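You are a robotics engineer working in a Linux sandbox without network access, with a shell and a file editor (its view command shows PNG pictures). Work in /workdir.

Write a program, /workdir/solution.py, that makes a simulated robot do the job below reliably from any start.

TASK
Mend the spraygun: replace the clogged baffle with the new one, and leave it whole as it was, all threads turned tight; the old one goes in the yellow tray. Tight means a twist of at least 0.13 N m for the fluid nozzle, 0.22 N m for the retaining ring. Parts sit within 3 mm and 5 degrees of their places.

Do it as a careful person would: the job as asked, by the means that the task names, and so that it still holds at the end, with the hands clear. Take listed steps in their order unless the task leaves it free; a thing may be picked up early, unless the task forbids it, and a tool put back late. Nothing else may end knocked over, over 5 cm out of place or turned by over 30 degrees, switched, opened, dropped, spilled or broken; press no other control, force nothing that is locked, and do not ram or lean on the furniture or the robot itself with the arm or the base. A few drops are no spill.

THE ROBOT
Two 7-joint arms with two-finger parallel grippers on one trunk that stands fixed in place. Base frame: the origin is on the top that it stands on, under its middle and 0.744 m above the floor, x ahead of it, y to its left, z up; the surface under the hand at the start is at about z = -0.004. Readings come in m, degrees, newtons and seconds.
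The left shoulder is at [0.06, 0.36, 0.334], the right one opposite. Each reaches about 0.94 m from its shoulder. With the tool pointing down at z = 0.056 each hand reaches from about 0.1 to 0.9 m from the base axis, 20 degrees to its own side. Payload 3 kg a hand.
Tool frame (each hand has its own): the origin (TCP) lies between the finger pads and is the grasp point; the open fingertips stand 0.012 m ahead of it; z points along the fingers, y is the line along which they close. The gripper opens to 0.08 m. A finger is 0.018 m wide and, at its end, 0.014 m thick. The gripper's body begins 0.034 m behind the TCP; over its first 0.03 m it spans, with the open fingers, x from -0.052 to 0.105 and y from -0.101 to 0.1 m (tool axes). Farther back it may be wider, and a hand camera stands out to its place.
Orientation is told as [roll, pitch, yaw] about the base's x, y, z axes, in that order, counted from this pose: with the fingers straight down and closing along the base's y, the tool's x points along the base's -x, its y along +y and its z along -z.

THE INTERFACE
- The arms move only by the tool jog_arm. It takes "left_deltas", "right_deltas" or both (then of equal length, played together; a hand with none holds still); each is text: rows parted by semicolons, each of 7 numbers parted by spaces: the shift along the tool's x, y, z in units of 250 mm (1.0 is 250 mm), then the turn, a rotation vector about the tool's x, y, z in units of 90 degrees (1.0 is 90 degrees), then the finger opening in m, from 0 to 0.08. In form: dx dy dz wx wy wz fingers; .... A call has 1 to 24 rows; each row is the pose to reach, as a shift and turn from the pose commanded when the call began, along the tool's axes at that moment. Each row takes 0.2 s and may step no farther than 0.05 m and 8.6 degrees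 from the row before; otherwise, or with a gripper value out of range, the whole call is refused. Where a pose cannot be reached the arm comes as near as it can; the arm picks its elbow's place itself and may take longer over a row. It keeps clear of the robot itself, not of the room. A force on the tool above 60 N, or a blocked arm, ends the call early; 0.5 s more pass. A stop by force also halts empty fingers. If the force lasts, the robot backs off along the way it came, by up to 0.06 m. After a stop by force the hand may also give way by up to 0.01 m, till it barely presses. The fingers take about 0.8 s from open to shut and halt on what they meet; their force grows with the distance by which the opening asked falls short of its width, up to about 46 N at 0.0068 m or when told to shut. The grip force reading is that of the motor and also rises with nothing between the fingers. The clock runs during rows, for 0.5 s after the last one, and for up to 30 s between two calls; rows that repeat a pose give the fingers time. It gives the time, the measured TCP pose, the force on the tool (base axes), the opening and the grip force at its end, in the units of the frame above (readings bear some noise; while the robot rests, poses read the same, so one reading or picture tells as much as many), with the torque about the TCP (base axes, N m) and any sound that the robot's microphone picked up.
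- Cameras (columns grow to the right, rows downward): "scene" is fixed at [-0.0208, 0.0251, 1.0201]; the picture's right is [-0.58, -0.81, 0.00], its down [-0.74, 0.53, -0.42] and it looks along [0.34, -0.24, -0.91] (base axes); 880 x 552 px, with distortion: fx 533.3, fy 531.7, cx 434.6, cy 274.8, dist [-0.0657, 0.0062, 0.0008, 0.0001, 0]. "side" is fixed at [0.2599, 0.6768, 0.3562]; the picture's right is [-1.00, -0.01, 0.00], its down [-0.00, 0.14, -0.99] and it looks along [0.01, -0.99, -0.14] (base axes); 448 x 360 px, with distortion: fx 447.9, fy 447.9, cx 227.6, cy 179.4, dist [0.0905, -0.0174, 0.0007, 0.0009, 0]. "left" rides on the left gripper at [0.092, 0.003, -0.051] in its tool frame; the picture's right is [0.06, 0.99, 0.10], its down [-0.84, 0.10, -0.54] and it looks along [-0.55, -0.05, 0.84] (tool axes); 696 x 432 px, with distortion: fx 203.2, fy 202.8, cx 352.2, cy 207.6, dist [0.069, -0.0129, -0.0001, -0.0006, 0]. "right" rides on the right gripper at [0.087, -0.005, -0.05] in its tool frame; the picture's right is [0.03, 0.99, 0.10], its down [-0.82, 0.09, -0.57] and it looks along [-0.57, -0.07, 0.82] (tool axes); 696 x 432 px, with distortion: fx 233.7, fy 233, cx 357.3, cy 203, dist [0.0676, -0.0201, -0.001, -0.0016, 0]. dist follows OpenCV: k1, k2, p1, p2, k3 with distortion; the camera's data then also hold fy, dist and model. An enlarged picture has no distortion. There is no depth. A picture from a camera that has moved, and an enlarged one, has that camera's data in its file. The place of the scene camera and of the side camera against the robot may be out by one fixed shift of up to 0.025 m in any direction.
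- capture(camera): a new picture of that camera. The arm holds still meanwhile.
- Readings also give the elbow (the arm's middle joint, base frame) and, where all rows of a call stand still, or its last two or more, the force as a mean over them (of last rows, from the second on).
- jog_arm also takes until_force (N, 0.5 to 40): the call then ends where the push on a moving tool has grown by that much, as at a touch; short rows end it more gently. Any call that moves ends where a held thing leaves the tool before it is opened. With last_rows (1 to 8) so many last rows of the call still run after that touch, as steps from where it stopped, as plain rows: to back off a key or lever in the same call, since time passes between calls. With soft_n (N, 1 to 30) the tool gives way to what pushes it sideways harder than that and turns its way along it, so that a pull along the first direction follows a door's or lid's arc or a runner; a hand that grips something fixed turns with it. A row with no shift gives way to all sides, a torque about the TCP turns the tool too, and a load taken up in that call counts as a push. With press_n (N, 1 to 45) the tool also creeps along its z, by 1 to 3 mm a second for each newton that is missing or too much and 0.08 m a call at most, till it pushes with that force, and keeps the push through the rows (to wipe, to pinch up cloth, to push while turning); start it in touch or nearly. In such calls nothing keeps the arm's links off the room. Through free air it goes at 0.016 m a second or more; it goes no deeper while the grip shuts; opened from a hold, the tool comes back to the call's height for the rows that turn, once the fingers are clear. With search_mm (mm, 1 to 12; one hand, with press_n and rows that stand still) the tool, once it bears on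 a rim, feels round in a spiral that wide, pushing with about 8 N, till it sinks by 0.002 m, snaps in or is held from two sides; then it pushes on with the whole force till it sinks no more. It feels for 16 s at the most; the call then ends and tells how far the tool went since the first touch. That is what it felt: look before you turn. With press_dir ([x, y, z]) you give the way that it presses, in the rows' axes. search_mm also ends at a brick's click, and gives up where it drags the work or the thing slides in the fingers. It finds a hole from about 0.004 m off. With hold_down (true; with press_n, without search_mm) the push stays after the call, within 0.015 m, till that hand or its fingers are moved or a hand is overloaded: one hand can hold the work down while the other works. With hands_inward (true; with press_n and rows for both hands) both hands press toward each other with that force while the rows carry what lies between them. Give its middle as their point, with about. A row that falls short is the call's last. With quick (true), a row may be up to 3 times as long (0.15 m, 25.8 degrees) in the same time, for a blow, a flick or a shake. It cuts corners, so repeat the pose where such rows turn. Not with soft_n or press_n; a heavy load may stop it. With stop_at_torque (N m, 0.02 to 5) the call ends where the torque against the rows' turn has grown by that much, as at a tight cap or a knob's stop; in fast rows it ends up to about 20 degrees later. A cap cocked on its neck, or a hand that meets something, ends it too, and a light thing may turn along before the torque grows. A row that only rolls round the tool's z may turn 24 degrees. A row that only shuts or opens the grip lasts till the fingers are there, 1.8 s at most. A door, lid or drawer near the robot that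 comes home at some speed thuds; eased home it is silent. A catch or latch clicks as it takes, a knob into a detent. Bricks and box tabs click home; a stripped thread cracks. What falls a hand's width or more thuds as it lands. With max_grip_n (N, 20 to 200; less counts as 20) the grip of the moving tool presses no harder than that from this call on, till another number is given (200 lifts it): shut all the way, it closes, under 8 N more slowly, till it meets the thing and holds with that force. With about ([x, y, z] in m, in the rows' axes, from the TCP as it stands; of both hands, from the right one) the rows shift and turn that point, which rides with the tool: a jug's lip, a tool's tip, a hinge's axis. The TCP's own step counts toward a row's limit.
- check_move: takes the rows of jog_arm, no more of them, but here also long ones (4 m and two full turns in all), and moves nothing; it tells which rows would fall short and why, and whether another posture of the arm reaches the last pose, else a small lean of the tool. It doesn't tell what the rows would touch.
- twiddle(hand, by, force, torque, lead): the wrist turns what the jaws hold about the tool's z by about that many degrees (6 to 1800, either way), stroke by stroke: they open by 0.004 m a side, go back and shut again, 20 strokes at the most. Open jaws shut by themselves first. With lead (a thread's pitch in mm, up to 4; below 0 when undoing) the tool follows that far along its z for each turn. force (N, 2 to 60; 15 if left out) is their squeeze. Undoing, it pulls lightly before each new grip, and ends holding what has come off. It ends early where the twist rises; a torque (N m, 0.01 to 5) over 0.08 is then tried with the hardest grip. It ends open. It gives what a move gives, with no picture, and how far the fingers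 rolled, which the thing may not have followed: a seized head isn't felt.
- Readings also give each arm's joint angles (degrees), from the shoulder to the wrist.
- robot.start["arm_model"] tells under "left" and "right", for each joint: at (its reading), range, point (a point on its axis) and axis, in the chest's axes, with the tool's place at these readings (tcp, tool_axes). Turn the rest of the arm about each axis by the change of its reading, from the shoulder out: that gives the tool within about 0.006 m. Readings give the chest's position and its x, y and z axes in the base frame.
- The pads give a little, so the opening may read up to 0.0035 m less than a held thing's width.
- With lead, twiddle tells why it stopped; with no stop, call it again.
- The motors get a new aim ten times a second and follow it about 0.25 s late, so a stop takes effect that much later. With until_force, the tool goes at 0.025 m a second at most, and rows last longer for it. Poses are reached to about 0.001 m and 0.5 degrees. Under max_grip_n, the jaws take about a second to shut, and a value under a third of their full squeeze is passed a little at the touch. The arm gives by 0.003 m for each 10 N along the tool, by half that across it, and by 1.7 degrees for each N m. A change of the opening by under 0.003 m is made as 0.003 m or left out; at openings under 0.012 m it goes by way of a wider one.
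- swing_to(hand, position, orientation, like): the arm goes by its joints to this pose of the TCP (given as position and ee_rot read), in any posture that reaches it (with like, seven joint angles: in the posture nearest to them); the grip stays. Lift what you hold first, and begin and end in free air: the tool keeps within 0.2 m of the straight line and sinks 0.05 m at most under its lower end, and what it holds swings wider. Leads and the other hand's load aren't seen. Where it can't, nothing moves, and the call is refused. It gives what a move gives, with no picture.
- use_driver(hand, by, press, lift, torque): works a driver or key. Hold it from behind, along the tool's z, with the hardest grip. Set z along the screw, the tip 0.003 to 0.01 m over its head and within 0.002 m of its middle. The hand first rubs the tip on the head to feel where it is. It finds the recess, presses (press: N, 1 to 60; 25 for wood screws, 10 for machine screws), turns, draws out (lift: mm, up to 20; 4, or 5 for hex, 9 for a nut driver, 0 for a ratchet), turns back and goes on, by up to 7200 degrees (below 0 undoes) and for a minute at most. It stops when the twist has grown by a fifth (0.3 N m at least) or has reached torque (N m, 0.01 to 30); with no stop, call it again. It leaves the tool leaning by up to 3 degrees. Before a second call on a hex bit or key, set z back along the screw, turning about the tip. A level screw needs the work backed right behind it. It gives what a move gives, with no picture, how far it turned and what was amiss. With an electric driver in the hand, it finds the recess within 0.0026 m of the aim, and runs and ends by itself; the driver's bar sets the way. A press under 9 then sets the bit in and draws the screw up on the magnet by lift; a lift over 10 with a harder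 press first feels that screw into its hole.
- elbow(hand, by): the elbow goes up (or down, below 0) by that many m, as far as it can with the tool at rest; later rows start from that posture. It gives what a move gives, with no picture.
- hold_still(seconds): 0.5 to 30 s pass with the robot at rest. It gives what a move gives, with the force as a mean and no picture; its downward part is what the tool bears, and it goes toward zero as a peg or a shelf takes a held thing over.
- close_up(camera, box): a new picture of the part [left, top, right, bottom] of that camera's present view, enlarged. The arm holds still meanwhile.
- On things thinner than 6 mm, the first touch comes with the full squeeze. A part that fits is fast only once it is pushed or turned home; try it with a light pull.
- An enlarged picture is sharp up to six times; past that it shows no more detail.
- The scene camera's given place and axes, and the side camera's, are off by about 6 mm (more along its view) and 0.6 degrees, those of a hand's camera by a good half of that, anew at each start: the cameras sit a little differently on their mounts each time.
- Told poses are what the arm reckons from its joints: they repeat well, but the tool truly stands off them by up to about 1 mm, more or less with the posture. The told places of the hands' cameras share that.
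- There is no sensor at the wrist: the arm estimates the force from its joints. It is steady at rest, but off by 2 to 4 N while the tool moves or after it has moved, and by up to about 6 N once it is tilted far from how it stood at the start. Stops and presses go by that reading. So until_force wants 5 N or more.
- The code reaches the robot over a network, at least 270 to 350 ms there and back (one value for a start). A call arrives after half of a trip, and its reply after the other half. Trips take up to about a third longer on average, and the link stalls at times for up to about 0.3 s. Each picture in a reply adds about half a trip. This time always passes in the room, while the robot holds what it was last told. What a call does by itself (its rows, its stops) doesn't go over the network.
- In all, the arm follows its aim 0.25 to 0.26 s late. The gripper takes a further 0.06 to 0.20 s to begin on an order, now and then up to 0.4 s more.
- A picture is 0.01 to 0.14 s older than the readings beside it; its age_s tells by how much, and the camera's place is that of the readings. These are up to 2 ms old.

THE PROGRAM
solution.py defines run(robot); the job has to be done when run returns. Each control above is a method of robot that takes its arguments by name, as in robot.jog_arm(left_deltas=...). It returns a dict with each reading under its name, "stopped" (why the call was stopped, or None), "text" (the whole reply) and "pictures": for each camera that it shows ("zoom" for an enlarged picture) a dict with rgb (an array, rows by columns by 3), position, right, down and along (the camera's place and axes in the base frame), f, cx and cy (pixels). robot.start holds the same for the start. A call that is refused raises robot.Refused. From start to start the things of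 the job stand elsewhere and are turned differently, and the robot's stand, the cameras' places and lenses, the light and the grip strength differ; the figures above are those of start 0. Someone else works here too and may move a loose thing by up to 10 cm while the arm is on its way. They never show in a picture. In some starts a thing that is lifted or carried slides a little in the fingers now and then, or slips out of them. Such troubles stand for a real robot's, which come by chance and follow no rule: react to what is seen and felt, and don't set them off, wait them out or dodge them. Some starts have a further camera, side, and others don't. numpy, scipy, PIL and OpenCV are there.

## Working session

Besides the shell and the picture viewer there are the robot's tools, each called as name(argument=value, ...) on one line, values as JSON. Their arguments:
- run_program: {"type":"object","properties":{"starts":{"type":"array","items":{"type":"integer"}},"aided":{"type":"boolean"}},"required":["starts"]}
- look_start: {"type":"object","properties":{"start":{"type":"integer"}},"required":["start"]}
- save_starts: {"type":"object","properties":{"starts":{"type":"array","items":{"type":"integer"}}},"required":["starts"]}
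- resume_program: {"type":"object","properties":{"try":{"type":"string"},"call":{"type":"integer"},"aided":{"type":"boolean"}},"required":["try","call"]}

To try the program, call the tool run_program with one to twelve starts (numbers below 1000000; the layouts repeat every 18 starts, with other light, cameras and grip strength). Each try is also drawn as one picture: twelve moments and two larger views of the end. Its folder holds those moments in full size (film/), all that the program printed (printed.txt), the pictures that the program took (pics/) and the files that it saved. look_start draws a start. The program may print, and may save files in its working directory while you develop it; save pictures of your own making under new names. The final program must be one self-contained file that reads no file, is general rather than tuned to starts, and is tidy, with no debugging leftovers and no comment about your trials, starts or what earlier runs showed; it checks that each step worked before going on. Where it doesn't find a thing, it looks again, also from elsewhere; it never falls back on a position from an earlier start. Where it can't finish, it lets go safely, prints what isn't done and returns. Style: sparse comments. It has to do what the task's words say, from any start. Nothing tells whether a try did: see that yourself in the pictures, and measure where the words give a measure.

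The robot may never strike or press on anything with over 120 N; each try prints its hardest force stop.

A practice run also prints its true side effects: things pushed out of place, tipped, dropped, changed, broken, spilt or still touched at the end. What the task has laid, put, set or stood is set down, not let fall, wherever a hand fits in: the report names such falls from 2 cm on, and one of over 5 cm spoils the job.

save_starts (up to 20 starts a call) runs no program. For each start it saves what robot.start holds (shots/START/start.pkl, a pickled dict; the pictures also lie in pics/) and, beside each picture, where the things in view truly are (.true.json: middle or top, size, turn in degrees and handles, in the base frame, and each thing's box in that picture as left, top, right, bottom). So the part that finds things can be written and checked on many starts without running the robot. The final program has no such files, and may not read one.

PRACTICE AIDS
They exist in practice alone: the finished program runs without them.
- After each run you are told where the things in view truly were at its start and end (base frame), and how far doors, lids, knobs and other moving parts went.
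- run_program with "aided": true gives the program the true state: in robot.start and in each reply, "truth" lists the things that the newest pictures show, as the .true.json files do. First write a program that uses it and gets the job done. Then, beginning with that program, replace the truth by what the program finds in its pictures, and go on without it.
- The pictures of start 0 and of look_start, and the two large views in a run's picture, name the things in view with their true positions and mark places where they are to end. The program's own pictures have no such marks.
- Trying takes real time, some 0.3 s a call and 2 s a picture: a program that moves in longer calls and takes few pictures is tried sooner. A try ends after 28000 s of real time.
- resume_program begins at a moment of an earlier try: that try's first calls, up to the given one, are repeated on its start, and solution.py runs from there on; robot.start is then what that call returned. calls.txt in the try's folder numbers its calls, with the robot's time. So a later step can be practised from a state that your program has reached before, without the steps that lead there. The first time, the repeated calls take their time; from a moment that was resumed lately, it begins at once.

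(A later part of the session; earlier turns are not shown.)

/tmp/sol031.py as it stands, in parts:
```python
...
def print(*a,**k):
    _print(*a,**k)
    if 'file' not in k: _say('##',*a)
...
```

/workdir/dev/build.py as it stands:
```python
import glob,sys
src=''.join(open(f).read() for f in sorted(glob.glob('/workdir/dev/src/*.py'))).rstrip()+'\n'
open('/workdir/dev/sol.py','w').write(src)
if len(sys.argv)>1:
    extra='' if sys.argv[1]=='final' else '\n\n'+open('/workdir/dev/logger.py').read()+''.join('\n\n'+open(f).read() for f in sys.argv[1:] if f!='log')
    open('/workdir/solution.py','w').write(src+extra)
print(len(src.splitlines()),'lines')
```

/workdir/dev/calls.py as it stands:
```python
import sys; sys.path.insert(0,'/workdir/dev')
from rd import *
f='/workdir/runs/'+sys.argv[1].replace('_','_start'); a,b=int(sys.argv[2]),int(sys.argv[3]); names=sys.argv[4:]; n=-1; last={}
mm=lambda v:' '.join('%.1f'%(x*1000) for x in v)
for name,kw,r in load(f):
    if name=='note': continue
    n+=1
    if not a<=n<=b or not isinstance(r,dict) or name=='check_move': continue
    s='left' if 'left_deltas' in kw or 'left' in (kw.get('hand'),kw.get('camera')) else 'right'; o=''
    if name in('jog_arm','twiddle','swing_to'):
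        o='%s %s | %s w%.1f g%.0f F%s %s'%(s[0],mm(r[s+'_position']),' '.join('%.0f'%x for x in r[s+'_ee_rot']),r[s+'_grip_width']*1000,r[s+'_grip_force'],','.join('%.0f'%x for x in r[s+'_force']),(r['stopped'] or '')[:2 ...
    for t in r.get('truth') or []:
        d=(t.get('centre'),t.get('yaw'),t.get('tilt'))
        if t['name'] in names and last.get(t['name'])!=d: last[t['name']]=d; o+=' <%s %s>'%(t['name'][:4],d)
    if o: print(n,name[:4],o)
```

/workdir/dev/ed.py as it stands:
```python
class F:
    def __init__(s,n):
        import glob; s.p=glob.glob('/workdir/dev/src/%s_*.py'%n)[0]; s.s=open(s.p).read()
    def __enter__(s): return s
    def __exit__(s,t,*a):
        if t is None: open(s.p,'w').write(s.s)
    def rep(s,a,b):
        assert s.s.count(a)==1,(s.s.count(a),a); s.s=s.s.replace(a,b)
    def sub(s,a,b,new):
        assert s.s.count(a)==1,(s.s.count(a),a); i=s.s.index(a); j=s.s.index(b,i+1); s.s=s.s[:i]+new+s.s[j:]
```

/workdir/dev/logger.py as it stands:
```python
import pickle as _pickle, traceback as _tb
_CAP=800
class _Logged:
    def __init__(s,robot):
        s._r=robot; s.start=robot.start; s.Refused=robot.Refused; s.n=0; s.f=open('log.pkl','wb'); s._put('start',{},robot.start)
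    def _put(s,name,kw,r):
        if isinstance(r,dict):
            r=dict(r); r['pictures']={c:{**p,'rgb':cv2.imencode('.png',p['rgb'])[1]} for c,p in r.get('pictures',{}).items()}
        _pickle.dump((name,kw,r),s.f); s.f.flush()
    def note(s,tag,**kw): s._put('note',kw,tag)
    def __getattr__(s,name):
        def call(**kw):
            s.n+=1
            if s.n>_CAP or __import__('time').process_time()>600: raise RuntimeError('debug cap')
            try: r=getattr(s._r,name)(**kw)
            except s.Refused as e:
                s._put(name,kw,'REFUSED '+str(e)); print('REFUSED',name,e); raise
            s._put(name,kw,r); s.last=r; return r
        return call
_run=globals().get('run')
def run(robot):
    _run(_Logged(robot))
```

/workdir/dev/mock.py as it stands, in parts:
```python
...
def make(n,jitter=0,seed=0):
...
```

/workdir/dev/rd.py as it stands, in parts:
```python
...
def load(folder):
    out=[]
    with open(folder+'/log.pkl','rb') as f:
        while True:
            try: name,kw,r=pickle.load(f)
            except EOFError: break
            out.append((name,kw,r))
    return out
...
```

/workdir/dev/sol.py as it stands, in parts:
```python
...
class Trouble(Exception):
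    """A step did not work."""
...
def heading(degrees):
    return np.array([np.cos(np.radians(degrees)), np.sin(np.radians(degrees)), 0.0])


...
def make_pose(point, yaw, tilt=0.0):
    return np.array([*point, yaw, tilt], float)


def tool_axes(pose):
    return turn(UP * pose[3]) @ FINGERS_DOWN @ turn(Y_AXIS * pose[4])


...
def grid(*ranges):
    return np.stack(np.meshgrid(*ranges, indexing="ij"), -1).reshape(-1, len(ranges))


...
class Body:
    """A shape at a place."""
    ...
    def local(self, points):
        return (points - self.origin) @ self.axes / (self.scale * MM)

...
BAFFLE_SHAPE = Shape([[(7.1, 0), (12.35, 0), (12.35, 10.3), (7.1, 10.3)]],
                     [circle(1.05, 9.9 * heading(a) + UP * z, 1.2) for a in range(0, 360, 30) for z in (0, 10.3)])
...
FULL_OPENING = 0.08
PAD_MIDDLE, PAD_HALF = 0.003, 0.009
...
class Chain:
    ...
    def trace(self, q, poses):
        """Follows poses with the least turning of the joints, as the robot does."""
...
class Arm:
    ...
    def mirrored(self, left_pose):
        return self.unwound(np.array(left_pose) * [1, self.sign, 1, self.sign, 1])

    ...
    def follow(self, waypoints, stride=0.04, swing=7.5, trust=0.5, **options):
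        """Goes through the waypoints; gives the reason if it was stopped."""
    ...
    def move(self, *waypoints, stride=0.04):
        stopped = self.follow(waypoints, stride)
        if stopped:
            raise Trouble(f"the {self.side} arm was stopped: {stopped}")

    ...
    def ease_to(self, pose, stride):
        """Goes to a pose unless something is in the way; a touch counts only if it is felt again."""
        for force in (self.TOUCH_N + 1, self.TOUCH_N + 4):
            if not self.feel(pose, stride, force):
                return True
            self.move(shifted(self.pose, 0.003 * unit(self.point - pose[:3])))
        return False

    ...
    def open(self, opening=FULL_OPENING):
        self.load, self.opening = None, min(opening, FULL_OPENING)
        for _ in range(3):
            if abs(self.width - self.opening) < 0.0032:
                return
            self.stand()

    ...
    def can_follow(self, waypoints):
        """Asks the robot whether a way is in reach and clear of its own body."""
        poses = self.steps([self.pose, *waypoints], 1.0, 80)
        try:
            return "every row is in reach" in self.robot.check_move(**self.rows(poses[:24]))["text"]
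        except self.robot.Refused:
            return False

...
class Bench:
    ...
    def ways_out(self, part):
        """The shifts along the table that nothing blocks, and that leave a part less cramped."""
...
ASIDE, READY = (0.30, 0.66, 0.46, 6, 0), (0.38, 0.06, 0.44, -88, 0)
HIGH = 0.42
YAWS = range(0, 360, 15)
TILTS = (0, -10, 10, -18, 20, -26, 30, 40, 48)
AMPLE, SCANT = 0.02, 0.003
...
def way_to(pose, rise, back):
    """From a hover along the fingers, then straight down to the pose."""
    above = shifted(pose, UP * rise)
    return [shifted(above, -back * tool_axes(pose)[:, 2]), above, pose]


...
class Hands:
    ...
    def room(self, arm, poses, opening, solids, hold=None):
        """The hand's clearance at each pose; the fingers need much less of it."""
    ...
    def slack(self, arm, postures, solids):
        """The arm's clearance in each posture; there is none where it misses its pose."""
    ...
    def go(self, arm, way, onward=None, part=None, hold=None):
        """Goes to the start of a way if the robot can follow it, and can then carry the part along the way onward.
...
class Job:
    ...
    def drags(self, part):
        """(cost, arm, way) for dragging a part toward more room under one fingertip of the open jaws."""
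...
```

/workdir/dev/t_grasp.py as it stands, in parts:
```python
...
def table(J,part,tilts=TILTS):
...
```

```bash
cd /workdir/dev; ls -d ../runs/035_* ../runs/037_* | sed 's/.*start//' | tr '\n' ' '; export OMP_NUM_THREADS=1 OPENBLAS_NUM_THREADS=1; A=$(ls -d ../runs/037_* | sed 's/.*start//' | tr '\n' ','); B=$(ls -d ../runs/035_* | sed 's/.*start//' | tr '\n' ','); (nohup sh -c "python3 replay.py 'range(176,185)' 042 70; python3 replay.py '[$A]' 037 70; python3 replay.py '[$B]' 035 70" > /tmp/rep.txt 2>&1 &) ; cd ..; awk -F'[][]' '$2>=165 && $2<202' runs/042_start174/debug.txt | cut -c1-230; python3 dev/calls.py 042_174 182 201 "clogged baffle" | cut -c1-220
```

```text
108 111 113 114 115 118 120 121 122 123 124 125 114 115 127 128 130 132 134 135 136 137 144 149 [166] shut right w 25.5 23.4 [137.  -25.6 157.4]
[168] sight_in_hand baffle sup 0.57 o [ 3.9  0.9 16.2] d [-1.8  0.9  1.6] lean -28.1 yaw -128.5 s 1.067 rng 0.12 n 21 t 0.3
[168] look_in_hand => o [ 2.4  0.1 17.3] lean -27.8
[171] carry InTray 191 [  31.8 -167.9   17.2  315.   -27.8]
[172] find_tray True (array([  52. , -158. ,    8.7]), 172)
[177] find_tray True (array([  36. , -176. ,    8.7]), 84) t 1.3
[178] sight_in_hand baffle sup 0.50 o [ 8.2 -1.8 15.2] d [ 5.8 -1.8 -2.1] lean -37.9 yaw -124.0 s 1.067 rng 0.11 n 21 t 0.4
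[178] look_in_hand => o [ 2.3  0.3 17. ] lean -26.2
[180] feel right TOUCH [-7.8  9.1 22.1] [-1.1  1.7  1.6]
[186] feel right TOUCH [-0.3  0.4  7.5] [0.3 0.9 1.2]
[186] lower InTray True off [-0.3  0.4 -0.5] [  32.  -172.4   17.   315.   -26.2]
[188] ## the right arm was stopped: the pose is out of reach; trying again
[191] ## the right arm found no way up; trying again
[193] ## the right arm found no way up; trying again
[196] can_follow right [380. -60. 440.  88.   0.] 4 row 1: joint 4 at its end (1 is at the shoulder); short by 0.216 m and 54.0 degr
[196] ## the right arm found no way up; trying again
[199] can_follow right [380. -60. 440.  88.   0.] 4 row 1: joint 4 at its end (1 is at the shoulder); short by 0.159 m and 71.0 degr
[199] ## the right arm found no way up; trying again
[201] can_follow right [380. -60. 440.  88.   0.] 4 row 1: joint 4 at its end (1 is at the shoulder); short by 0.214 m and 78.0 degr
182 jog_ r 32.3 -172.7 32.8 | -0 -26 -45 w25.5 g23 F-0,-0,1  <clog ([0.033, -0.174, 0.023], 100.0, 1)>
183 jog_ r 32.7 -172.7 21.1 | 0 -26 -45 w25.5 g23 F0,0,2  <clog ([0.034, -0.174, 0.011], 99.0, 1)>
184 jog_ r 32.7 -172.7 21.2 | 0 -26 -45 w25.5 g23 F0,0,2 
185 jog_ r 31.6 -172.7 21.2 | 0 -26 -45 w25.5 g23 F-0,-0,2  <clog ([0.033, -0.174, 0.011], 99.0, 1)>
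186 jog_ r 31.7 -172.0 16.5 | -0 -26 -45 w25.5 g23 F0,1,1 stopped in row 5 (righ <clog ([0.033, -0.173, 0.007], 99.0, 0)>
187 jog_ r 31.7 -171.9 16.4 | -0 -26 -45 w38.5 g0 F0,1,1 
188 jog_ r 30.8 -171.1 37.6 | 0 -26 -45 w38.5 g0 F0,-1,1 
189 jog_ r 30.8 -171.1 37.4 | 0 -26 -45 w50.5 g0 F-0,-1,1 
190 jog_ r 30.8 -171.1 37.4 | 0 -26 -45 w50.5 g0 F0,-1,1 
191 swin l 299.7 660.3 459.8 | -0 -0 6 w80.0 g0 F-0,0,-1 
192 jog_ r 30.8 -171.0 37.4 | 0 -26 -45 w62.5 g0 F0,-1,1 
193 jog_ r 30.8 -171.0 37.4 | 0 -26 -45 w62.5 g0 F-0,-1,1 
194 jog_ r 30.8 -171.1 37.4 | 0 -26 -45 w74.5 g0 F-0,-1,1 
195 jog_ r 30.8 -171.0 37.4 | 0 -26 -45 w74.5 g0 F-0,-1,1 
197 jog_ r 30.8 -171.0 37.3 | 0 -26 -45 w80.0 g0 F0,-1,1 
198 jog_ r 30.8 -171.0 37.3 | 0 -26 -45 w80.0 g0 F0,-1,1 
200 jog_ r 30.8 -171.0 37.3 | 0 -26 -45 w80.0 g0 F0,-1,1 
```

```bash
cd /workdir; cat > dev/joints.py <<'EOF'
import sys,pickle; import numpy as np
r,s=sys.argv[1].split('_'); a,b=int(sys.argv[2]),int(sys.argv[3]); side=sys.argv[4]; W=int(sys.argv[5]) if len(sys.argv)>5 else 300
f=open('/workdir/runs/%s_start%s/log.pkl'%(r,s),'rb'); n=-1
while n<b:
    try: name,kw,r=pickle.load(f)
    except EOFError: break
    if name=='note': continue
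    n+=1
    if n==0: print(r['arm_model'][side]['range'])
    if n>=a and name in('jog_arm','check_move','swing_to','elbow','twiddle'):
        if name=='check_move': print(n,'check',r['text'][:W].replace('\n',' '))
        elif side+'_joint angles' in r: print(n,name[:4],r[side+'_position'],r[side+'_ee_rot'],r[side+'_joint angles'],r[side+'_elbow'],[l[:W] for l in r['text'].split('\n') if not l.startswith(('left_','right_','time','chest'))])
EOF
python3 dev/joints.py 042_174 166 201 right 260; grep -n "out of reach" runs/042_start182/debug.txt; grep -l "out of reach" runs/0{35,37,39,40}_*/debug.txt
```

```text
[[-164.0, 164.0], [-99.0, 99.0], [-164.0, 164.0], [6.0, 174.0], [-164.0, 164.0], [-33.0, 179.0], [-209.0, 119.0]]
166 jog_ [0.137, -0.0256, 0.1574] [-0.1, -25.8, 165.1] [134.6, -39.2, -80.2, 163.9, -24.8, 34.3, -83.6] [0.251, -0.4382, 0.5881] ["right joints allow a turn about the tool's z of: [240.0, -150.0]"]
167 jog_ [0.1432, -0.0281, 0.2208] [-0.1, -25.8, 165.1] [124.4, -47.8, -66.8, 161.8, -23.7, 47.8, -79.9] [0.243, -0.4919, 0.5699] ["right joints allow a turn about the tool's z of: [240.0, -160.0]"]
169 check every row is in reach
170 jog_ [0.0627, -0.1369, 0.3934] [0.0, -28.9, -86.7] [142.7, -55.5, -38.0, 143.4, -16.6, 111.6, -150.1] [0.2691, -0.455, 0.5671] ["right joints allow a turn about the tool's z of: [340.0, -70.0]"]
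171 jog_ [0.0162, -0.1507, 0.0781] [0.2, -27.4, -45.0] [148.9, -6.9, -44.2, 171.4, -27.5, 41.6, -183.9] [0.0721, -0.3, 0.655] ["right joints allow a turn about the tool's z of: [300.0, -20.0]"]
173 swin [0.0161, -0.1508, 0.0782] [0.2, -27.5, -45.0] [148.9, -6.9, -44.2, 171.4, -27.5, 41.7, -183.9] [0.0721, -0.3, 0.655] []
174 jog_ [0.0161, -0.1507, 0.0782] [0.2, -27.5, -45.0] [148.9, -6.9, -44.2, 171.4, -27.5, 41.7, -183.9] [0.0721, -0.3, 0.655] ["left joints allow a turn about the tool's z of: [170.0, -280.0]"]
179 jog_ [0.016, -0.1564, 0.0775] [-0.2, -26.3, -44.8] [148.1, -8.3, -44.2, 172.8, -28.9, 40.6, -183.2] [0.0801, -0.3037, 0.6551] ["right joints allow a turn about the tool's z of: [300.0, -30.0]"]
180 jog_ [0.0242, -0.1633, 0.0551] [-0.2, -26.4, -44.9] [148.6, -0.9, -44.4, 173.8, -25.8, 32.7, -185.9] [0.044, -0.2821, 0.6512] ['right hand out of reach, approached as far as the arm can: row 6 (row 6: joint 1, 4 at its end (1 is at the shoulder); short by 0.005 m and 0.0 degrees)', "right joints allow a turn about the tool's z of: [300.0, -20.0]"]
181 jog_ [0.0234, -0.1624, 0.0576] [0.2, -26.7, -45.0] [148.5, -1.6, -44.1, 173.5, -26.5, 33.9, -184.9] [0.047, -0.2848, 0.652] ["right joints allow a turn about the tool's z of: [300.0, -20.0]"]
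182 jog_ [0.0323, -0.1727, 0.0328] [-0.1, -26.4, -44.8] [75.7, 6.4, 23.1, 173.2, -39.2, 28.6, -177.1] [0.056, -0.2449, 0.64] ["right joints allow a turn about the tool's z of: [300.0, -20.0]"]
183 jog_ [0.0327, -0.1727, 0.0211] [0.3, -26.2, -45.1] [76.4, 10.4, 20.2, 171.8, -46.7, 27.5, -171.1] [0.0639, -0.224, 0.6309] ["right joints allow a turn about the tool's z of: [20.0, -40.0]"]
184 jog_ [0.0327, -0.1727, 0.0212] [0.3, -26.2, -45.1] [76.4, 10.4, 20.2, 171.8, -46.6, 27.5, -171.2] [0.0639, -0.224, 0.6309] ["right joints allow a turn about the tool's z of: [20.0, -40.0]"]
185 jog_ [0.0316, -0.1727, 0.0212] [0.3, -26.2, -45.1] [76.4, 10.5, 20.4, 171.7, -46.4, 27.5, -171.1] [0.063, -0.2239, 0.631] ["right joints allow a turn about the tool's z of: [20.0, -40.0]"]
186 jog_ [0.0317, -0.172, 0.0165] [-0.1, -26.5, -44.9] [76.6, 12.1, 19.6, 170.8, -47.8, 27.6, -170.2] [0.0659, -0.2152, 0.6272] ["right joints allow a turn about the tool's z of: [20.0, -40.0]", "stopped in row 5 (right hand): the force on the tool changed by as much as was asked; the commanded pose now lies on the row's line, as far along as the tool got"]
187 jog_ [0.0317, -0.1719, 0.0164] [-0.1, -26.5, -44.9] [76.6, 12.2, 19.6, 170.8, -47.9, 27.6, -170.2] [0.0659, -0.2152, 0.6272] ["right joints allow a turn about the tool's z of: [20.0, -40.0]"]
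188 jog_ [0.0308, -0.1711, 0.0376] [0.0, -25.9, -45.2] [74.7, 4.7, 25.0, 173.8, -36.0, 28.6, -179.1] [0.0529, -0.2539, 0.6429] ["right hand out of reach, approached as far as the arm can: row 3 (row 3: the arm would meet the robot's body; short by 0.005 m and 0.0 degrees)", "right joints allow a turn about the tool's z of: [300.0, -10.0]"]
189 jog_ [0.0308, -0.1711, 0.0374] [0.0, -25.9, -45.3] [74.8, 4.7, 24.9, 173.8, -36.1, 28.7, -179.0] [0.0529, -0.2539, 0.6429] ["right joints allow a turn about the tool's z of: [300.0, -10.0]"]
190 jog_ [0.0308, -0.1711, 0.0374] [0.0, -25.9, -45.3] [74.8, 4.7, 24.9, 173.8, -36.1, 28.7, -179.0] [0.0529, -0.2539, 0.6429] ['right hand out of reach, approached as far as the arm can: row 1 (row 1: joint 4 at its end (1 is at the shoulder); short by 0.007 m and 0.0 degrees)', "right joints allow a turn about the tool's z of: [300.0, -10.0]"]
191 swin [0.0308, -0.171, 0.0374] [0.0, -25.9, -45.2] [74.7, 4.7, 24.9, 173.8, -36.1, 28.7, -179.0] [0.0529, -0.2539, 0.6429] []
192 jog_ [0.0308, -0.171, 0.0374] [0.0, -25.9, -45.2] [74.7, 4.8, 24.9, 173.8, -36.1, 28.7, -179.0] [0.0529, -0.2539, 0.6429] ["right joints allow a turn about the tool's z of: [300.0, -10.0]"]
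193 jog_ [0.0308, -0.171, 0.0374] [0.0, -25.9, -45.2] [74.7, 4.7, 24.9, 173.8, -36.1, 28.7, -179.0] [0.0529, -0.2539, 0.6429] ['right hand out of reach, approached as far as the arm can: row 1 (row 1: joint 4 at its end (1 is at the shoulder); short by 0.007 m and 0.0 degrees)', "right joints allow a turn about the tool's z of: [300.0, -10.0]"]
194 jog_ [0.0308, -0.1711, 0.0374] [0.0, -25.9, -45.2] [74.7, 4.8, 24.9, 173.8, -36.1, 28.7, -179.0] [0.0529, -0.2539, 0.6429] ["right joints allow a turn about the tool's z of: [300.0, -10.0]"]
195 jog_ [0.0308, -0.171, 0.0374] [0.0, -25.9, -45.2] [74.7, 4.8, 24.9, 173.8, -36.1, 28.7, -179.0] [0.0529, -0.2539, 0.6429] ['right hand out of reach, approached as far as the arm can: row 1 (row 1: joint 4 at its end (1 is at the shoulder); short by 0.007 m and 0.0 degrees)', "right joints allow a turn about the tool's z of: [300.0, -10.0]"]
196 check right hand would fall short: row 1, 2, 3, 4, 5 (row 1: joint 4 at its end (1 is at the shoulder); short by 0.216 m and 54.0 degrees; another posture of the arm reaches the last pose)
197 jog_ [0.0308, -0.171, 0.0373] [0.0, -25.9, -45.2] [74.7, 4.8, 24.9, 173.8, -36.2, 28.7, -178.9] [0.0529, -0.2539, 0.6429] ["right joints allow a turn about the tool's z of: [300.0, -10.0]"]
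198 jog_ [0.0308, -0.171, 0.0373] [0.0, -25.9, -45.2] [74.7, 4.8, 24.9, 173.8, -36.2, 28.7, -178.9] [0.0529, -0.2539, 0.6429] ['right hand out of reach, approached as far as the arm can: row 1 (row 1: joint 4 at its end (1 is at the shoulder); short by 0.007 m and 0.0 degrees)', "right joints allow a turn about the tool's z of: [300.0, -10.0]"]
199 check right hand would fall short: row 1, 2, 3, 4 (row 1: joint 4 at its end (1 is at the shoulder); short by 0.159 m and 71.0 degrees; another posture of the arm reaches the last pose)
200 jog_ [0.0308, -0.171, 0.0373] [0.0, -25.9, -45.2] [74.7, 4.8, 24.9, 173.8, -36.2, 28.7, -178.9] [0.0529, -0.2539, 0.6429] ['right hand out of reach, approached as far as the arm can: row 1 (row 1: joint 4 at its end (1 is at the shoulder); short by 0.007 m and 0.0 degrees)', "right joints allow a turn about the tool's z of: [300.0, -10.0]"]
201 check right hand would fall short: row 1, 2, 3 (row 1: joint 4 at its end (1 is at the shoulder); short by 0.214 m and 78.0 degrees; another posture of the arm reaches the last pose)
112:[272] ## the left arm was stopped: the pose is out of reach; trying again
runs/037_start114/debug.txt
```

```bash
cd /workdir; cat dev/mock.py | cut -c1-260; cat dev/stuck.py | cut -c1-260; sed -n 1,30p dev/t_grasp.py | cut -c1-240; cat /tmp/rep.txt
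```

```text
import sys,json,glob,pickle,time; sys.path.insert(0,'/workdir/dev')
import sol; from sol import *
np.set_printoptions(precision=3,suppress=True,linewidth=220)
def things(n):
    T={}
    for f in glob.glob(f'/workdir/shots/{n}/pics/*.true.json')+glob.glob(f'/workdir/shots/{(n+18)%36}/pics/*.true.json'):
        for t in json.load(open(f))['things']:
            if t['name']!='yellow tray' or 'top' in t: T.setdefault(t['name'],t)
    if len({'leaflet','baffle','air cap','yellow tray','retaining ring'}-set(T)):
        for k,t in pickle.load(open('/workdir/dev/truths.pkl','rb'))[n%18].items(): T.setdefault(k,t)
    return T
class Robot:
    class Refused(Exception): pass
    def __init__(s,n):
        s.start=pickle.load(open(f'/workdir/shots/{n}/start.pkl','rb')); s.n=0; s.checks=0; s.trace=[]
        s.ch={k:Chain(s.start['arm_model'][k],np.array(s.start['chest position']),g) for k,g in(('left',1),('right',-1))}
        s.q={k:np.array(s.start[k+'_joint angles']) for k in s.ch}; s.w={k:.08 for k in s.ch}; s.gf={k:0 for k in s.ch}
        s.p={k:s.ch[k].forward(s.q[k])[2:] for k in s.ch}; s.held=None; s.true={}
    def reply(s,stopped=None,**kw):
        r=dict(stopped=stopped,**kw)
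        for k in s.ch:
            r.update({k+'_position':s.p[k][0],k+'_ee_rot':Rotation.from_matrix(s.p[k][1]@FINGERS_DOWN).as_euler('xyz',degrees=True),k+'_joint angles':s.q[k],k+'_grip_width':s.w[k],k+'_grip_force':s.gf[k],k+'_moment':[0,0,0]})
        return r
    def parse(s,kw):
        k='left' if 'left_deltas' in kw else 'right'; s.n+=1
        return k,np.array([[float(v) for v in r.split()] for r in kw[k+'_deltas'].split(';')])
    def topose(s,k,r):
        p,A=s.p[k]; p=p+A@r[:3]*.25; A=A@turn(r[3:6]*90)
        return make_pose(p,bearing(A[:,1])-90,np.degrees(np.arctan2(A[2,0],-A[2,2])))
    def check_move(s,**kw):
        k,R=s.parse(kw); R=np.vstack([R[0]*0,R]); s.checks+=1
        P=[s.topose(k,a+(b-a)*t) for a,b in zip(R,R[1:]) for t in np.linspace(0,1,2+int(np.abs(b-a).max()*8))[1:]]
        return dict(text='every row is in reach' if max(t.miss for t in s.ch[k].trace(s.q[k],P))<.001 else 'short')
    def grab(s,k):
        p,A=s.p[k]; c=[q for q,b in s.true.items() if q.width and np.linalg.norm(b.middle-p)<.03]
        q=min(c,key=lambda q:abs(q.width*s.scale*MM+.013-s.w[k])); s.held=(k,q,in_frame(s.true[q],p,A)); s.w[k]=q.width*s.scale*MM; s.gf[k]=30; s.picks+=1
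    def jog_arm(s,until_force=None,**kw):
        k,R=s.parse(kw); stopped=None
        if kw.get('max_grip_n')==200: s.gf[k]=45
        if R[-1,6]==0 and not s.gf[k]: s.grab(k)
        elif R[-1,6]>0:
            s.w[k]=R[-1,6]; s.gf[k]=0
            if s.held and s.held[0]==k: s.release(s.held[1]); s.held=None
        for P in [s.topose(k,r) for r in R]:
            t=s.ch[k].trace(s.q[k],[P,P])[-1]; s.q[k]=t.q; s.p[k]=(P[:3],tool_axes(P)); s.trace.append((k,P,t))
            if t.miss>.001: print('  LIMIT',k,P,t.q.round())
            if s.held and s.held[0]==k:
                _,q,h=s.held; b=s.true[q]=Body(h.shape,P[:3]+tool_axes(P)@h.origin,tool_axes(P)@h.axes,h.scale)
                if until_force and s.stop_z is not None and P[2]<s.stop_z: stopped='force'; break
                if s.drops.get(s.picks) is not None:
                    s.true[q]=s.drops.pop(s.picks)(q); s.held=None; s.w[k]=0; s.gf[k]=1; stopped='the held thing left the tool'; break
        return s.reply(stopped)
    def release(s,q):
        b=s.true[q]
        if b.lean<45: s.true[q]=Place(s.job.eyes,q).expected(b)
        else: s.true[q]=min(s.job.bench.lies(q,b.middle),key=lambda o:-o.axes[:,2]@b.axes[:,2])
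    def swing_to(s,hand,position,orientation,like):
        s.n+=1; s.log.append('^'*bool(s.held)); s.q[hand]=np.array(like); s.p[hand]=(np.array(position),Rotation.from_euler('xyz',orientation,degrees=True).as_matrix()@FINGERS_DOWN); return s.reply()
    def twiddle(s,hand,by,**kw):
        s.n+=1
        if by<0: s.grab(hand); return s.reply('come off')
        for q in s.job.bench.fitted(): s.true[q]=s.job.bench.seat(q)
        return s.reply('torque')
def make(n,jitter=0,seed=0):
    R=Robot(n); J=R.job=Job(R); B=J.bench; T=things(n); rng=np.random.default_rng(seed); R.picks=0; R.drops={}; R.stop_z=None
    tz=T['baffle']['foot_top_z'][0]; s=R.scale=(T['retaining ring']['foot_top_z'][1]-tz)/.154*1.005
    B.table,B.scale=tz,s; o=[*T['air cap']['centre'][:2],tz+.137*s]; A=turn(UP*T['air cap']['yaw'])
    B.head.body=Body(B.head.shape,o,A,s); B.gun=Body(NECK_SHAPE,o,A,s)
    for a in J.hands.arms: a.gun=None if n%18==10 and a.side=='left' else Body(NECK_SHAPE,o,scale=s)
    for q in (B.old,B.nozzle,B.cap,B.ring): q.body=B.seat(q)
    B.new.body=Body(BAFFLE_SHAPE,[*(T['baffle']['centre'][:2]+rng.normal(0,1,2)*jitter),tz],scale=s)
    B.block.body=Body(BLOCK_SHAPE,[*(B.gun.origin+A@[-.163,.11,0])[:2],tz+.014*s],A,s)
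    t=T['yellow tray']; B.tray=Solid([*t['top'][:2],tz+.012],TRAY_SIZE/2,turn(UP*t['yaw']),.012,wall=.006)
    L=T['leaflet']; ax=turn(UP*L['yaw']); w=L['size'][0]; origin=np.array([*L['centre'][:2],tz])-ax@[0,.23*w,0]
    B.set_easel(origin,ax,w)
    B.tins=[Solid.post([*(B.gun.origin+A@[-.38,.37,0])[:2],tz],.075,.14)]
    P=plan_grid(B.gun.origin,.3,.3,tz)[::8,::8].reshape(-1,3); E=J.eyes
    E.spots=P[(np.linalg.norm((P-o)[:,:2],axis=1)<.3)&(np.min([q.distance(P) for q in B.solids()+MAST+FOOTPLATES],0)>.03)&~np.array([B.in_tray(p) for p in P])]
    R.true={q:q.body for q in B.parts+[B.block]}
    def see(part,point,within): b=R.true[part]; return Sighting(.7*(np.linalg.norm(b.middle-point)<within+.01),b,None)
    E.sight_loose=lambda cam,part,point,within:see(part,point,within)
    E.sight_on_gun=lambda arm,part:see(part,B.seat(part).middle,.01)
    E.look_in_hand=lambda arm:None
    E.capture=lambda c:None
    B.find_tray=lambda *a:True
    B.likely_places=lambda part,views:[(1,R.true[part].middle,0)]
    OnTable.confirm=lambda *a:None
    E.take_stock=lambda:E.survey(LOOKOUTS[0])
    J.hands.choose_postures(); low=J.lower
    def lower(arm,place,pose):
        R.stop_z=pose[2]+.0005; r=low(arm,place,pose); R.stop_z=None; R.log.append('>%s(%d,%d)'%(type(place).__name__+(place.rest.name[:3] if hasattr(place,'rest') else ''),*pose[3:])); return r
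    J.lower=lower; R.log=[]
    rf=J.reach_for
    def reach(part,*a):
        r=rf(part,*a); R.log.append(' %s:%s(%d,%d)'%(part.name.split()[part in(B.ring,B.cap,B.nozzle)][:3],r.arm.side[0]+'*'*bool(r.short),*r.way[-1][3:])); return r
    J.reach_for=reach
    return R,J,B
def play(R,J):
    said=[]; sol.print=lambda *a:said.append(str(a[0])); sol.Job=lambda r:J
    t=time.process_time(); sol.run(R); sol.Job=type(J)
    said=[x for x in said if not x.startswith(('done','not done'))]
    return not any(x.startswith('stopped') for x in said),list(dict.fromkeys(said)),time.process_time()-t
if __name__=='__main__':
    for n in eval(sys.argv[1]):
        R,J,B=make(n); ok,said,t=play(R,J)
        print(n,'OK' if ok else 'FAIL','calls',R.n,R.checks,'fails',len(J.hands.failures),'cpu %.0f'%t,''.join(R.log),said[:2],flush=True)
import sys; sys.path.insert(0,'/workdir/dev')
from mock import *; from t_move import moved
REAL={-1:(7,'new',(.086,-.2385),0),-2:(3,'old',(.275,-.127),0),-3:(9,'new',(.104,.028),0),-4:(10,'nozzle',(.098,-.281),95)}
def case(k):
    """k<0 real, k<1000 moved baffle, else dropped part"""
    if 0<=k<1000: R,J,B=moved(k); part=B.new; b=part.body
    elif k<0:
        n,name,xy,lean=REAL[k]; R,J,B=make(n); part=getattr(B,name)
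        if k==-1: B.tray=Solid([.054,-.161,B.table+.012],TRAY_SIZE/2,turn(UP*16),.012,wall=.006)
        b=[b for b in part.resting(B.floor(np.array([*xy,0])),B.scale) if abs(b.lean-lean)<1][0]
    else:
        rng=np.random.default_rng(k); R,J,B=make(k%18); name=['ring','cap','nozzle','old','new','nozzle'][k//18%6]; part=getattr(B,name)
        lean=rng.choice(part.leans,p={'ring':[.5,.3,.2],'cap':[.3,.5,.15,.05],'nozzle':[.6,.35,.05]}.get(name,[.8,.2]))
        while True:
            p=B.gun.origin+[*rng.normal(0,.09,2),0]; c=[b for b in part.resting(B.floor(p),B.scale) if abs(b.lean-lean)<1]; b=c[rng.integers(len(c))]
            if p[0]>-.01 and min(s.distance(b.world(b.shape.skin)+UP*.001).min() for s in B.solids([part])+MAST+PEDESTALS)>0: break
    for q in (B.ring,B.cap,B.nozzle,B.old): q.body=None
    part.body=R.true[part]=b
    return R,J,B,part
def free(J,q): return bool(J.grasps(q,TILTS) or J.grasps(q,TILTS,anyhow=True))
def where(B,q):
    p=q.body.middle; near={k:round(min(s.distance(p) for s in v)*1000) for k,v in dict(gun=B.gun_solids()[1:],mast=MAST,ped=PEDESTALS,tray=[B.tray],easel=B.easel,tin=B.tins).items()}
    return q.name[-6:],round(q.body.lean),(p[:2]*1000).round(),B.gun.local(p)[:2].round(),{k:v for k,v in near.items() if v<90}
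if __name__=='__main__':
    if sys.argv[2]=='find':
        print([k for k in eval(sys.argv[1]) if not (lambda R,J,B,q:free(J,q))(*case(k))])
    else:
      good=0
      for k in eval(sys.argv[1]):
        R,J,B,q=case(k); w=where(B,q); log=[]; t=time.process_time(); ok=False
        for i in range(4):
            P=J.drags(q)
            if not P: break
            c,arm,way=min(P,key=lambda p:p[0]); d=way[4][:3]-way[2][:3]; q.body=q.body.moved(d)
            log.append('%d@%d/%d'%(np.linalg.norm(d)*1000,wrap(way[2][3]-bearing(d)),way[2][4]))
            if free(J,q): ok=True; break
        good+=ok
        print(k,'ok' if ok else 'STUCK',*(() if ok else w),*log,'%.0fs'%(time.process_time()-t),flush=True)
      print('freed',good)
import sys; sys.path.insert(0,'/workdir/dev')
from mock import *
def table(J,part,tilts=TILTS):
    B,H=J.bench,J.hands; sol_=B.solids(B.stacked(part))
    for arm in H.arms:
        names='pssbbbbbnBeeTt'+'x'*(len(sol_)-14)+'mmmm'+'PPPPPPPPKK'+'O'*7; S=sol_+MAST+H.frame[arm]
        easy=round(arm.chain.easy_yaw(part.body.origin)/15)*15; yaws=easy+np.arange(-165,181,15)
        print(arm.side[0]+'   '+''.join('%5d'%y for y in yaws))
        for tilt in sorted(tilts):
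            row='%4d'%tilt
            for yaw in yaws:
                way=J.grasp(part,yaw,tilt); r=H.room(arm,way,J.opening(part),sol_).min()
                if r<=SCANT:
                    pts=np.vstack([p[:3]+np.vstack([HAND_SKIN,finger_skin(J.opening(part))])@tool_axes(p).T for p in way])
                    d=[s.distance(pts).min() for s in S]; row+='%5s'%((names[np.argmin(d)] if min(d)<=SCANT else '_')+('%d'%(r*1000) if r>-.012 else ''))
                else:
                    po=arm.chain.trace(H.ready[arm],arm.steps([arm.mirrored(READY),way[0]],.1,35)+way)[-3:]; sl=H.slack(arm,po,sol_).min()
                    row+='%5s'%('[%d]'%(min(sl,r)*1000) if sl>SCANT else 'j' if max(p.miss for p in po)>0 else 'a%d'%(sl*1000))
            print(row)
if __name__=='__main__':
    for n in eval(sys.argv[1]):
        R,J,B=make(n); print('==',n); part=getattr(B,sys.argv[2])
        if part is B.new: B.ring.body=B.cap.body=None
        table(J,part,TILTS if part is B.new else (0,))
```

```bash
cd /workdir; awk -F'[][]' '$2>=185' runs/042_start175/debug.txt | cut -c1-200 | head -24; grep take_stock runs/042_start175/debug.txt; awk -F'[][]' '$2>=258 && $2<=276' runs/042_start182/debug.txt | cut -c1-200;  python3 dev/joints.py 042_182 268 273 left 200 | cut -c1-330
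```

```text
[187] sight_loose baffle sup 0.84 o [ 156.6 -220.1   -2. ] d [0.3 1.4 0.3] lean 0.1 yaw 22.7 s 1.127 rng 0.21 n 27 t 0.4
[194] reach_for new baffle left 94 0 [ 156.4 -219.5   13.7 -260.    13. ] [  91.4   27.1   -8.8  129.5   15.8   11.1 -191.4] t 3.7
[195] sight_loose baffle sup 0.04 o [ 163.5 -201.2   11.7] d [ 6.9 19.  13.9] lean 90.1 yaw 132.7 s 1.127 rng 0.16 n 27 t 0.5
[195] ## the new baffle has been moved; trying again
[198] sight_loose baffle sup 0.03 o [ 166.3 -200.    11.7] d [ 9.8 20.2 13.9] lean 90.0 yaw 129.7 s 1.127 rng 0.21 n 27 t 0.5
[202] sight_loose baffle sup 0.74 o [ 213.7 -165.4   -2.3] d [-0.3  0.6 -0. ] lean 0.5 yaw -6.3 s 1.127 rng 0.70 n 27 t 0.6
[203] sight_loose baffle sup 0.77 o [ 215.7 -164.4   -2.4] d [ 1.9  1.1 -0.1] lean 0.9 yaw 23.4 s 1.127 rng 0.23 n 27 t 0.6
[203] fetch new baffle t 3.0
[203] ## no good grip was found on the new baffle; trying again
[206] sight_loose baffle sup 0.79 o [ 215.6 -164.6   -2.2] d [-0.  -0.2  0. ] lean 0.8 yaw -6.6 s 1.127 rng 0.28 n 27 t 0.5
[206] fetch new baffle t 2.8
[206] ## no good grip was found on the new baffle; trying again
[209] sight_loose baffle sup 0.80 o [ 215.7 -164.6   -2.2] d [0.2 0.1 0. ] lean 0.8 yaw -6.6 s 1.127 rng 0.29 n 27 t 0.5
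[209] fetch new baffle t 3.0
[209] ## no good grip was found on the new baffle; trying again
[212] sight_loose baffle sup 0.79 o [ 215.8 -164.6   -2.2] d [0.1 0.1 0. ] lean 0.8 yaw -6.6 s 1.127 rng 0.29 n 27 t 0.6
[212] fetch new baffle t 2.9
[212] ## no good grip was found on the new baffle; trying again
[214] sight_loose baffle sup 0.79 o [ 215.8 -164.6   -2.2] d [0.1 0.1 0. ] lean 0.8 yaw -6.6 s 1.127 rng 0.29 n 27 t 0.5
[214] fetch new baffle t 2.7
[214] ## no good grip was found on the new baffle; trying again
[216] sight_loose baffle sup 0.79 o [ 215.8 -164.6   -2.2] d [0.  0.1 0. ] lean 0.8 yaw -6.6 s 1.127 rng 0.29 n 27 t 0.5
[216] fetch new baffle t 2.8
[216] ## no good grip was found on the new baffle; trying again
[61] take_stock table -2.2 gun -50.1 [-1.6  7.7  0.   0.   0.   0. ] easel [(array([425. , 140.2,  99.5]), -44)] t 37.7
[272] ## the left arm was stopped: the pose is out of reach; trying again
[274] sight_on_gun nozzle sup 0.47 o [265.8 -49.4 134.4] d [-0.   0.1 -0.1] lean 0.2 yaw 106.1 s 1.011 rng 0.15 n 12 t 0.4
[[-164.0, 164.0], [-99.0, 99.0], [-164.0, 164.0], [6.0, 174.0], [-164.0, 164.0], [-33.0, 179.0], [-209.0, 119.0]]
268 jog_ [0.2658, -0.0504, 0.1601] [0.1, -0.2, -108.9] [28.3, 2.7, 34.7, 145.3, -2.7, 32.3, -43.6] [0.1099, 0.2789, 0.6459] ["left joints allow a turn about the tool's z of: [200.0, -160.0]"]
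269 jog_ [0.2657, -0.0504, 0.16] [0.1, 0.0, -110.8] [28.3, 2.8, 34.8, 145.2, -3.1, 32.5, -45.1] [0.1109, 0.2789, 0.6462] ["left joints allow a turn about the tool's z of: [200.0, -160.0]"]
270 jog_ [0.2657, -0.0504, 0.16] [0.2, 0.0, -113.1] [28.1, 2.7, 34.9, 145.3, -3.1, 32.4, -47.5] [0.1109, 0.2789, 0.6462] ["left joints allow a turn about the tool's z of: [160.0, -160.0]"]
271 jog_ [0.2657, -0.0504, 0.1599] [0.1, 0.0, -113.3] [28.1, 2.7, 35.0, 145.3, -3.1, 32.4, -47.7] [0.1109, 0.2789, 0.6462] ["left joints allow a turn about the tool's z of: [160.0, -160.0]"]
272 jog_ [0.2655, -0.047, 0.2156] [-0.3, -0.3, -113.8] [28.6, -6.5, 34.8, 143.9, 6.2, 41.7, -55.3] [0.065, 0.303, 0.6559] ["left joints allow a turn about the tool's z of: [150.0, -210.0]"]
273 jog_ [0.2656, -0.0474, 0.2159] [-0.3, -0.2, -113.8] [28.6, -6.5, 34.8, 143.8, 6.1, 41.7, -55.2] [0.065, 0.303, 0.6559] ["left joints allow a turn about the tool's z of: [150.0, -210.0]"]
```

```bash
cd /workdir; python3 dev/calls.py 042_182 269 277 "fluid nozzle" | cut -c1-200; cat > /tmp/t32.py <<'EOF'
import sys; sys.path.insert(0,'/workdir/dev')
from t_grasp import *
R,J,B=make(13); print(B.scale,B.gun.origin,B.gun.yaw)
for q in (B.ring,B.cap,B.nozzle,B.old): q.body=None
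B.new.body=Body(BAFFLE_SHAPE,[.2157,-.1644,B.table],scale=B.scale); print(B.gun.local(B.new.body.middle))
table(J,B.new)
print(len(B.ways_out(B.new)),len(J.drags(B.new)))
EOF
python3 /tmp/t32.py; ls runs/042_start175/pics | grep -v json | tail -14 | tr '\n' ' '
```

```text
269 jog_ l 265.7 -50.4 160.0 | 0 0 -111 w15.9 g67 F-8,4,27  <flui ([0.266, -0.05, 0.148], -152.0, 0)>
270 jog_ l 265.7 -50.4 160.0 | 0 0 -113 w15.9 g67 F-8,2,27  <flui ([0.266, -0.05, 0.148], -153.0, 0)>
271 jog_ l 265.7 -50.4 159.9 | 0 0 -113 w30.0 g0 F-3,1,-0  <flui ([0.266, -0.05, 0.148], -154.0, 0)>
272 jog_ l 265.5 -47.0 215.6 | -0 -0 -114 w30.0 g0 F-1,0,-1 
273 jog_ l 265.6 -47.4 215.9 | -0 -0 -114 w41.8 g0 F-1,1,-1 
275 jog_ l 265.6 -47.4 215.9 | -0 -0 -114 w30.0 g0 F-1,1,-1 
277 jog_ l 266.2 -50.5 223.4 | 0 0 -105 w30.0 g0 F-2,1,-0 
1.1159415584415584 [ 0.117 -0.02   0.151] -50.0
[ 155.976  -15.422 -131.85 ]
l    -285 -270 -255 -240 -225 -210 -195 -180 -165 -150 -135 -120 -105  -90  -75  -60  -45  -30  -15    0   15   30   45   60
 -26   p1  b-1    b    b    b    b    b    b    b    s    s    s b-11 b-11 s-11    s    s    b    s    s    s    s  K-8  K-4
 -18   p1   b0 b-11    b    b    b    b    b    b    s    s    s b-10  b-6    s    s    s    b    b    s    s    s  s-6  p-4
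 -10  b-3  b-4    b    b    b    b    b    b    s    s    s  b-9  b-7  b-6    s    s    s    b    b    s    s    s  s-9  p-5
   0  b-7  b-9 b-11    b    b    b    b    b    s    s    s  b-7  b-7  b-5    s    s    s    b    b    b    s    s    s  b-7
  10  b-7  b-8 b-10    b    b    b    b    s    s    s  s-9  p-5  b-3  b-1    b    b    b    b    b    b    s    s    s  b-9
  20 b-10  b-9 b-10    b    s    b    b    s    s    s  s-6  p-5   p0   b0    b    b    b    b    b    b    b    s    s    s
  30    s b-10    s    s    s    b    s    s    s    s  b-9  p-3 a-39  b-1    b    b    b    b    b    b    b    s    s    s
  40    s    s    s    s    s    s    s    s    K    K    K    K  K-1 K-11 b-10    b    b    b    b    b    b    s    s    s
  48    s    s    s    s    s    s    s    s    K    K    K    K    K    K b-11    b    b    b    b    b    b    b    s    s
r     -75  -60  -45  -30  -15    0   15   30   45   60   75   90  105  120  135  150  165  180  195  210  225  240  255  270
 -26 s-11    s    s    b    s    s    s    s  K-8  K-4   p1  b-1    b    b    b    b    b    b    b    s    s    s b-11 b-11
 -18    s    s    s    b    b    s    s    s  s-6  p-4   p1   b0 b-11    b    b    b    b    b    b    s    s    s b-10  b-6
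 -10    s    s    s    b    b    s    s    s  s-9  p-5  b-3  b-4    b    b    b    b    b    b    s    s    s  b-9  b-7  b-6
   0    s    s    s    b    b    b    s    s    s  b-7  b-7  b-9 b-11    b    b    b    b    b    s    s    s  b-7  b-7  b-5
  10    b    b    b    b    b    b    s    s    s  b-9  b-7  b-8 b-10    b    b    b    b    s    s    s  s-9  p-5  b-3  b-1
  20    b    b    b    b    b    b    b    s    s    s b-10  b-9 b-10    b    s    b    b    s    s    s  s-6  p-5   p0   b0
  30    b    b    b    b    b    b    b    s    s    s    s b-10    s    s    s    b    s    s    s    s  b-9  p-3    j  b-1
  40 b-10    b    b    b    b    b    b    s    s    s    s    s    s    s    s    s    s    s    K    K    K    K  K-1 K-11
  48 b-11    b    b    b    b    b    b    b    s    s    s    s    s    s    s    s    s    s    K    K    K    K    K    K
15 0
231_zoom.png 232_scene.png 233_left.png 234_right.png 235_zoom.png 236_zoom.png 239_zoom.png 242_zoom.png 246_zoom.png 248_zoom.png 250_zoom.png 252_zoom.png 255_zoom.png 257_zoom.png 
```

```bash
cd /workdir/dev; cat > /tmp/t33.py <<'EOF'
import sys,pickle,glob,numpy as np
for d in sorted(glob.glob('/workdir/runs/%s_*'%sys.argv[1])):
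    f=open(d+'/log.pkl','rb'); n=-1; F=[]; on=False; out=[]; allF=[]
    while True:
        try: name,kw,r=pickle.load(f)
        except EOFError: break
        if name=='note': continue
        n+=1
        if name=='jog_arm' and isinstance(r,dict):
            k='left' if 'left_deltas' in kw else 'right'
            allF.append((round(float(np.linalg.norm(r[k+'_force']))),n))
            if kw.get('max_grip_n')==200: on=True; F=[]
            if on and r[k+'_grip_force']>5: F.append(r[k+'_force'])
            elif on and F: on=False; out.append((len(F),np.round(F[-1]).astype(int).tolist()))
    print(d[-3:],out,'max',sorted(allF)[-1])
EOF
python3 /tmp/t33.py 042
python3 - <<'EOF'
from ed import F
with F('g') as f:
    f.rep('''                arm.move(step)
                twists.append''','''                arm.move(step, trust=0)
                twists.append''')
    f.rep('''        for yaw, tilt, side, off_middle in grid(YAWS, TILTS, [-1, 1], list({0, rim})):
            outward = FULL_OPENING / 2 + 0.007 + off_middle
            fingertip = (-PAD_HALF * np.sign(tilt), side * outward, PAD_MIDDLE + PAD_HALF)
            point = top - tool_axes(make_pose(top, yaw, tilt)) @ fingertip
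            presses.append(way_to(make_pose(point, yaw, tilt), 0.008, 0.05))
''','''        for yaw, tilt, side in grid(YAWS, TILTS, [-1, 1]):
            fingertip = (-PAD_HALF * np.sign(tilt), side * (FULL_OPENING / 2 + 0.007), PAD_MIDDLE + PAD_HALF)
            point = top - tool_axes(make_pose(top, yaw, tilt)) @ fingertip
            for spot_on_top in [point] + [point + rim * heading(yaw + 90 * i) for i in range(4) if rim]:
                presses.append(way_to(make_pose(spot_on_top, yaw, tilt), 0.008, 0.05))
''')
with F('d') as f:
    f.rep('''    def move(self, *waypoints, stride=0.04):
        stopped = self.follow(waypoints, stride)
''','''    def move(self, *waypoints, **options):
        stopped = self.follow(waypoints, **options)
''')
with F('f') as f:
    f.rep('''        if arm.point[2] < HIGH and all(self.go(arm, [arm.mirrored(READY)]) for _ in range(4)):
            raise Trouble(f"the {arm.side} arm found no way up")
''','''        if arm.point[2] < HIGH:
            self.come_up(arm)
''')
    f.rep('''    def from_ready(self''','''    def come_up(self, arm):
        for _ in range(8):
            if not self.go(arm, [arm.mirrored(READY)]):
                return
            self.edge_out(arm)
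        raise Trouble(f"the {arm.side} arm found no way up")

    def edge_out(self, arm):
        """Takes a short step that gives the hand more height and room, and the joints more range."""
        solids, hold = self.bench.solids([arm.load]), arm.load and arm.load.hold
        changes = np.vstack([np.zeros(5), self.random.uniform(-1, 1, (200, 5))]) * [0.03, 0.03, 0.04, 15, 12]
        paths = [arm.pose + np.outer([1 / 3, 2 / 3, 1], change) for change in changes]
        postures = [arm.chain.trace(arm.joints, path)[-1] for path in paths]
        rooms = self.room(arm, np.vstack(paths), arm.width, solids, hold).reshape(len(paths), -1).min(1)
        rooms = np.minimum(rooms, self.slack(arm, postures, solids))
        worth = changes[:, 2] + rooms + [0.006 * min(posture.spare, 10) for posture in postures]
        hopeful = [paths[i][-1] for i in np.argsort(-worth) if i and rooms[i] >= min(rooms[0], SCANT)]
        for pose in hopeful[:6]:
            if arm.can_follow([pose]):
                arm.ease_to(pose, 0.005)
                return

    def from_ready(self''')
    f.rep('''            arm.open(max(arm.width + 0.012, 0.03))
''','''            arm.open(max(arm.width + 0.012 * (not arm.opening), 0.03))
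''')
EOF
python3 build.py; grep -n "arm.move(.*, 0\.\|self.move(.*, 0\." sol.py; python3 /tmp/t32.py | tail -1; cat /tmp/rep.txt; ls ../data | wc -l
```

```text
174 [] max (4, 166)
175 [] max (3, 183)
176 [(4, [1, 0, 0]), (3, [1, 4, 1])] max (5, 374)
177 [(24, [2, -1, 1]), (10, [3, -2, -2])] max (7, 363)
178 [(24, [-2, 1, 0]), (9, [-2, 0, 3])] max (10, 255)
179 [(24, [-6, 5, 0]), (3, [-1, 2, 0])] max (8, 272)
180 [(24, [7, -1, -1]), (4, [2, -2, -5])] max (10, 300)
181 [(24, [1, 4, -5]), (3, [-2, -3, -1])] max (9, 298)
182 [(15, [-8, 2, 27]), (24, [-7, 5, 4]), (3, [-3, 0, -1])] max (28, 270)
183 [(13, [5, 3, -8]), (3, [2, 0, 0])] max (9, 258)
184 [(24, [3, -2, 2]), (3, [-2, 4, 1])] max (12, 273)
185 [] max (2, 120)
2322 lines
914:            self.move(shifted(self.pose, 0.003 * unit(self.point - pose[:3])))
15 173
71
```

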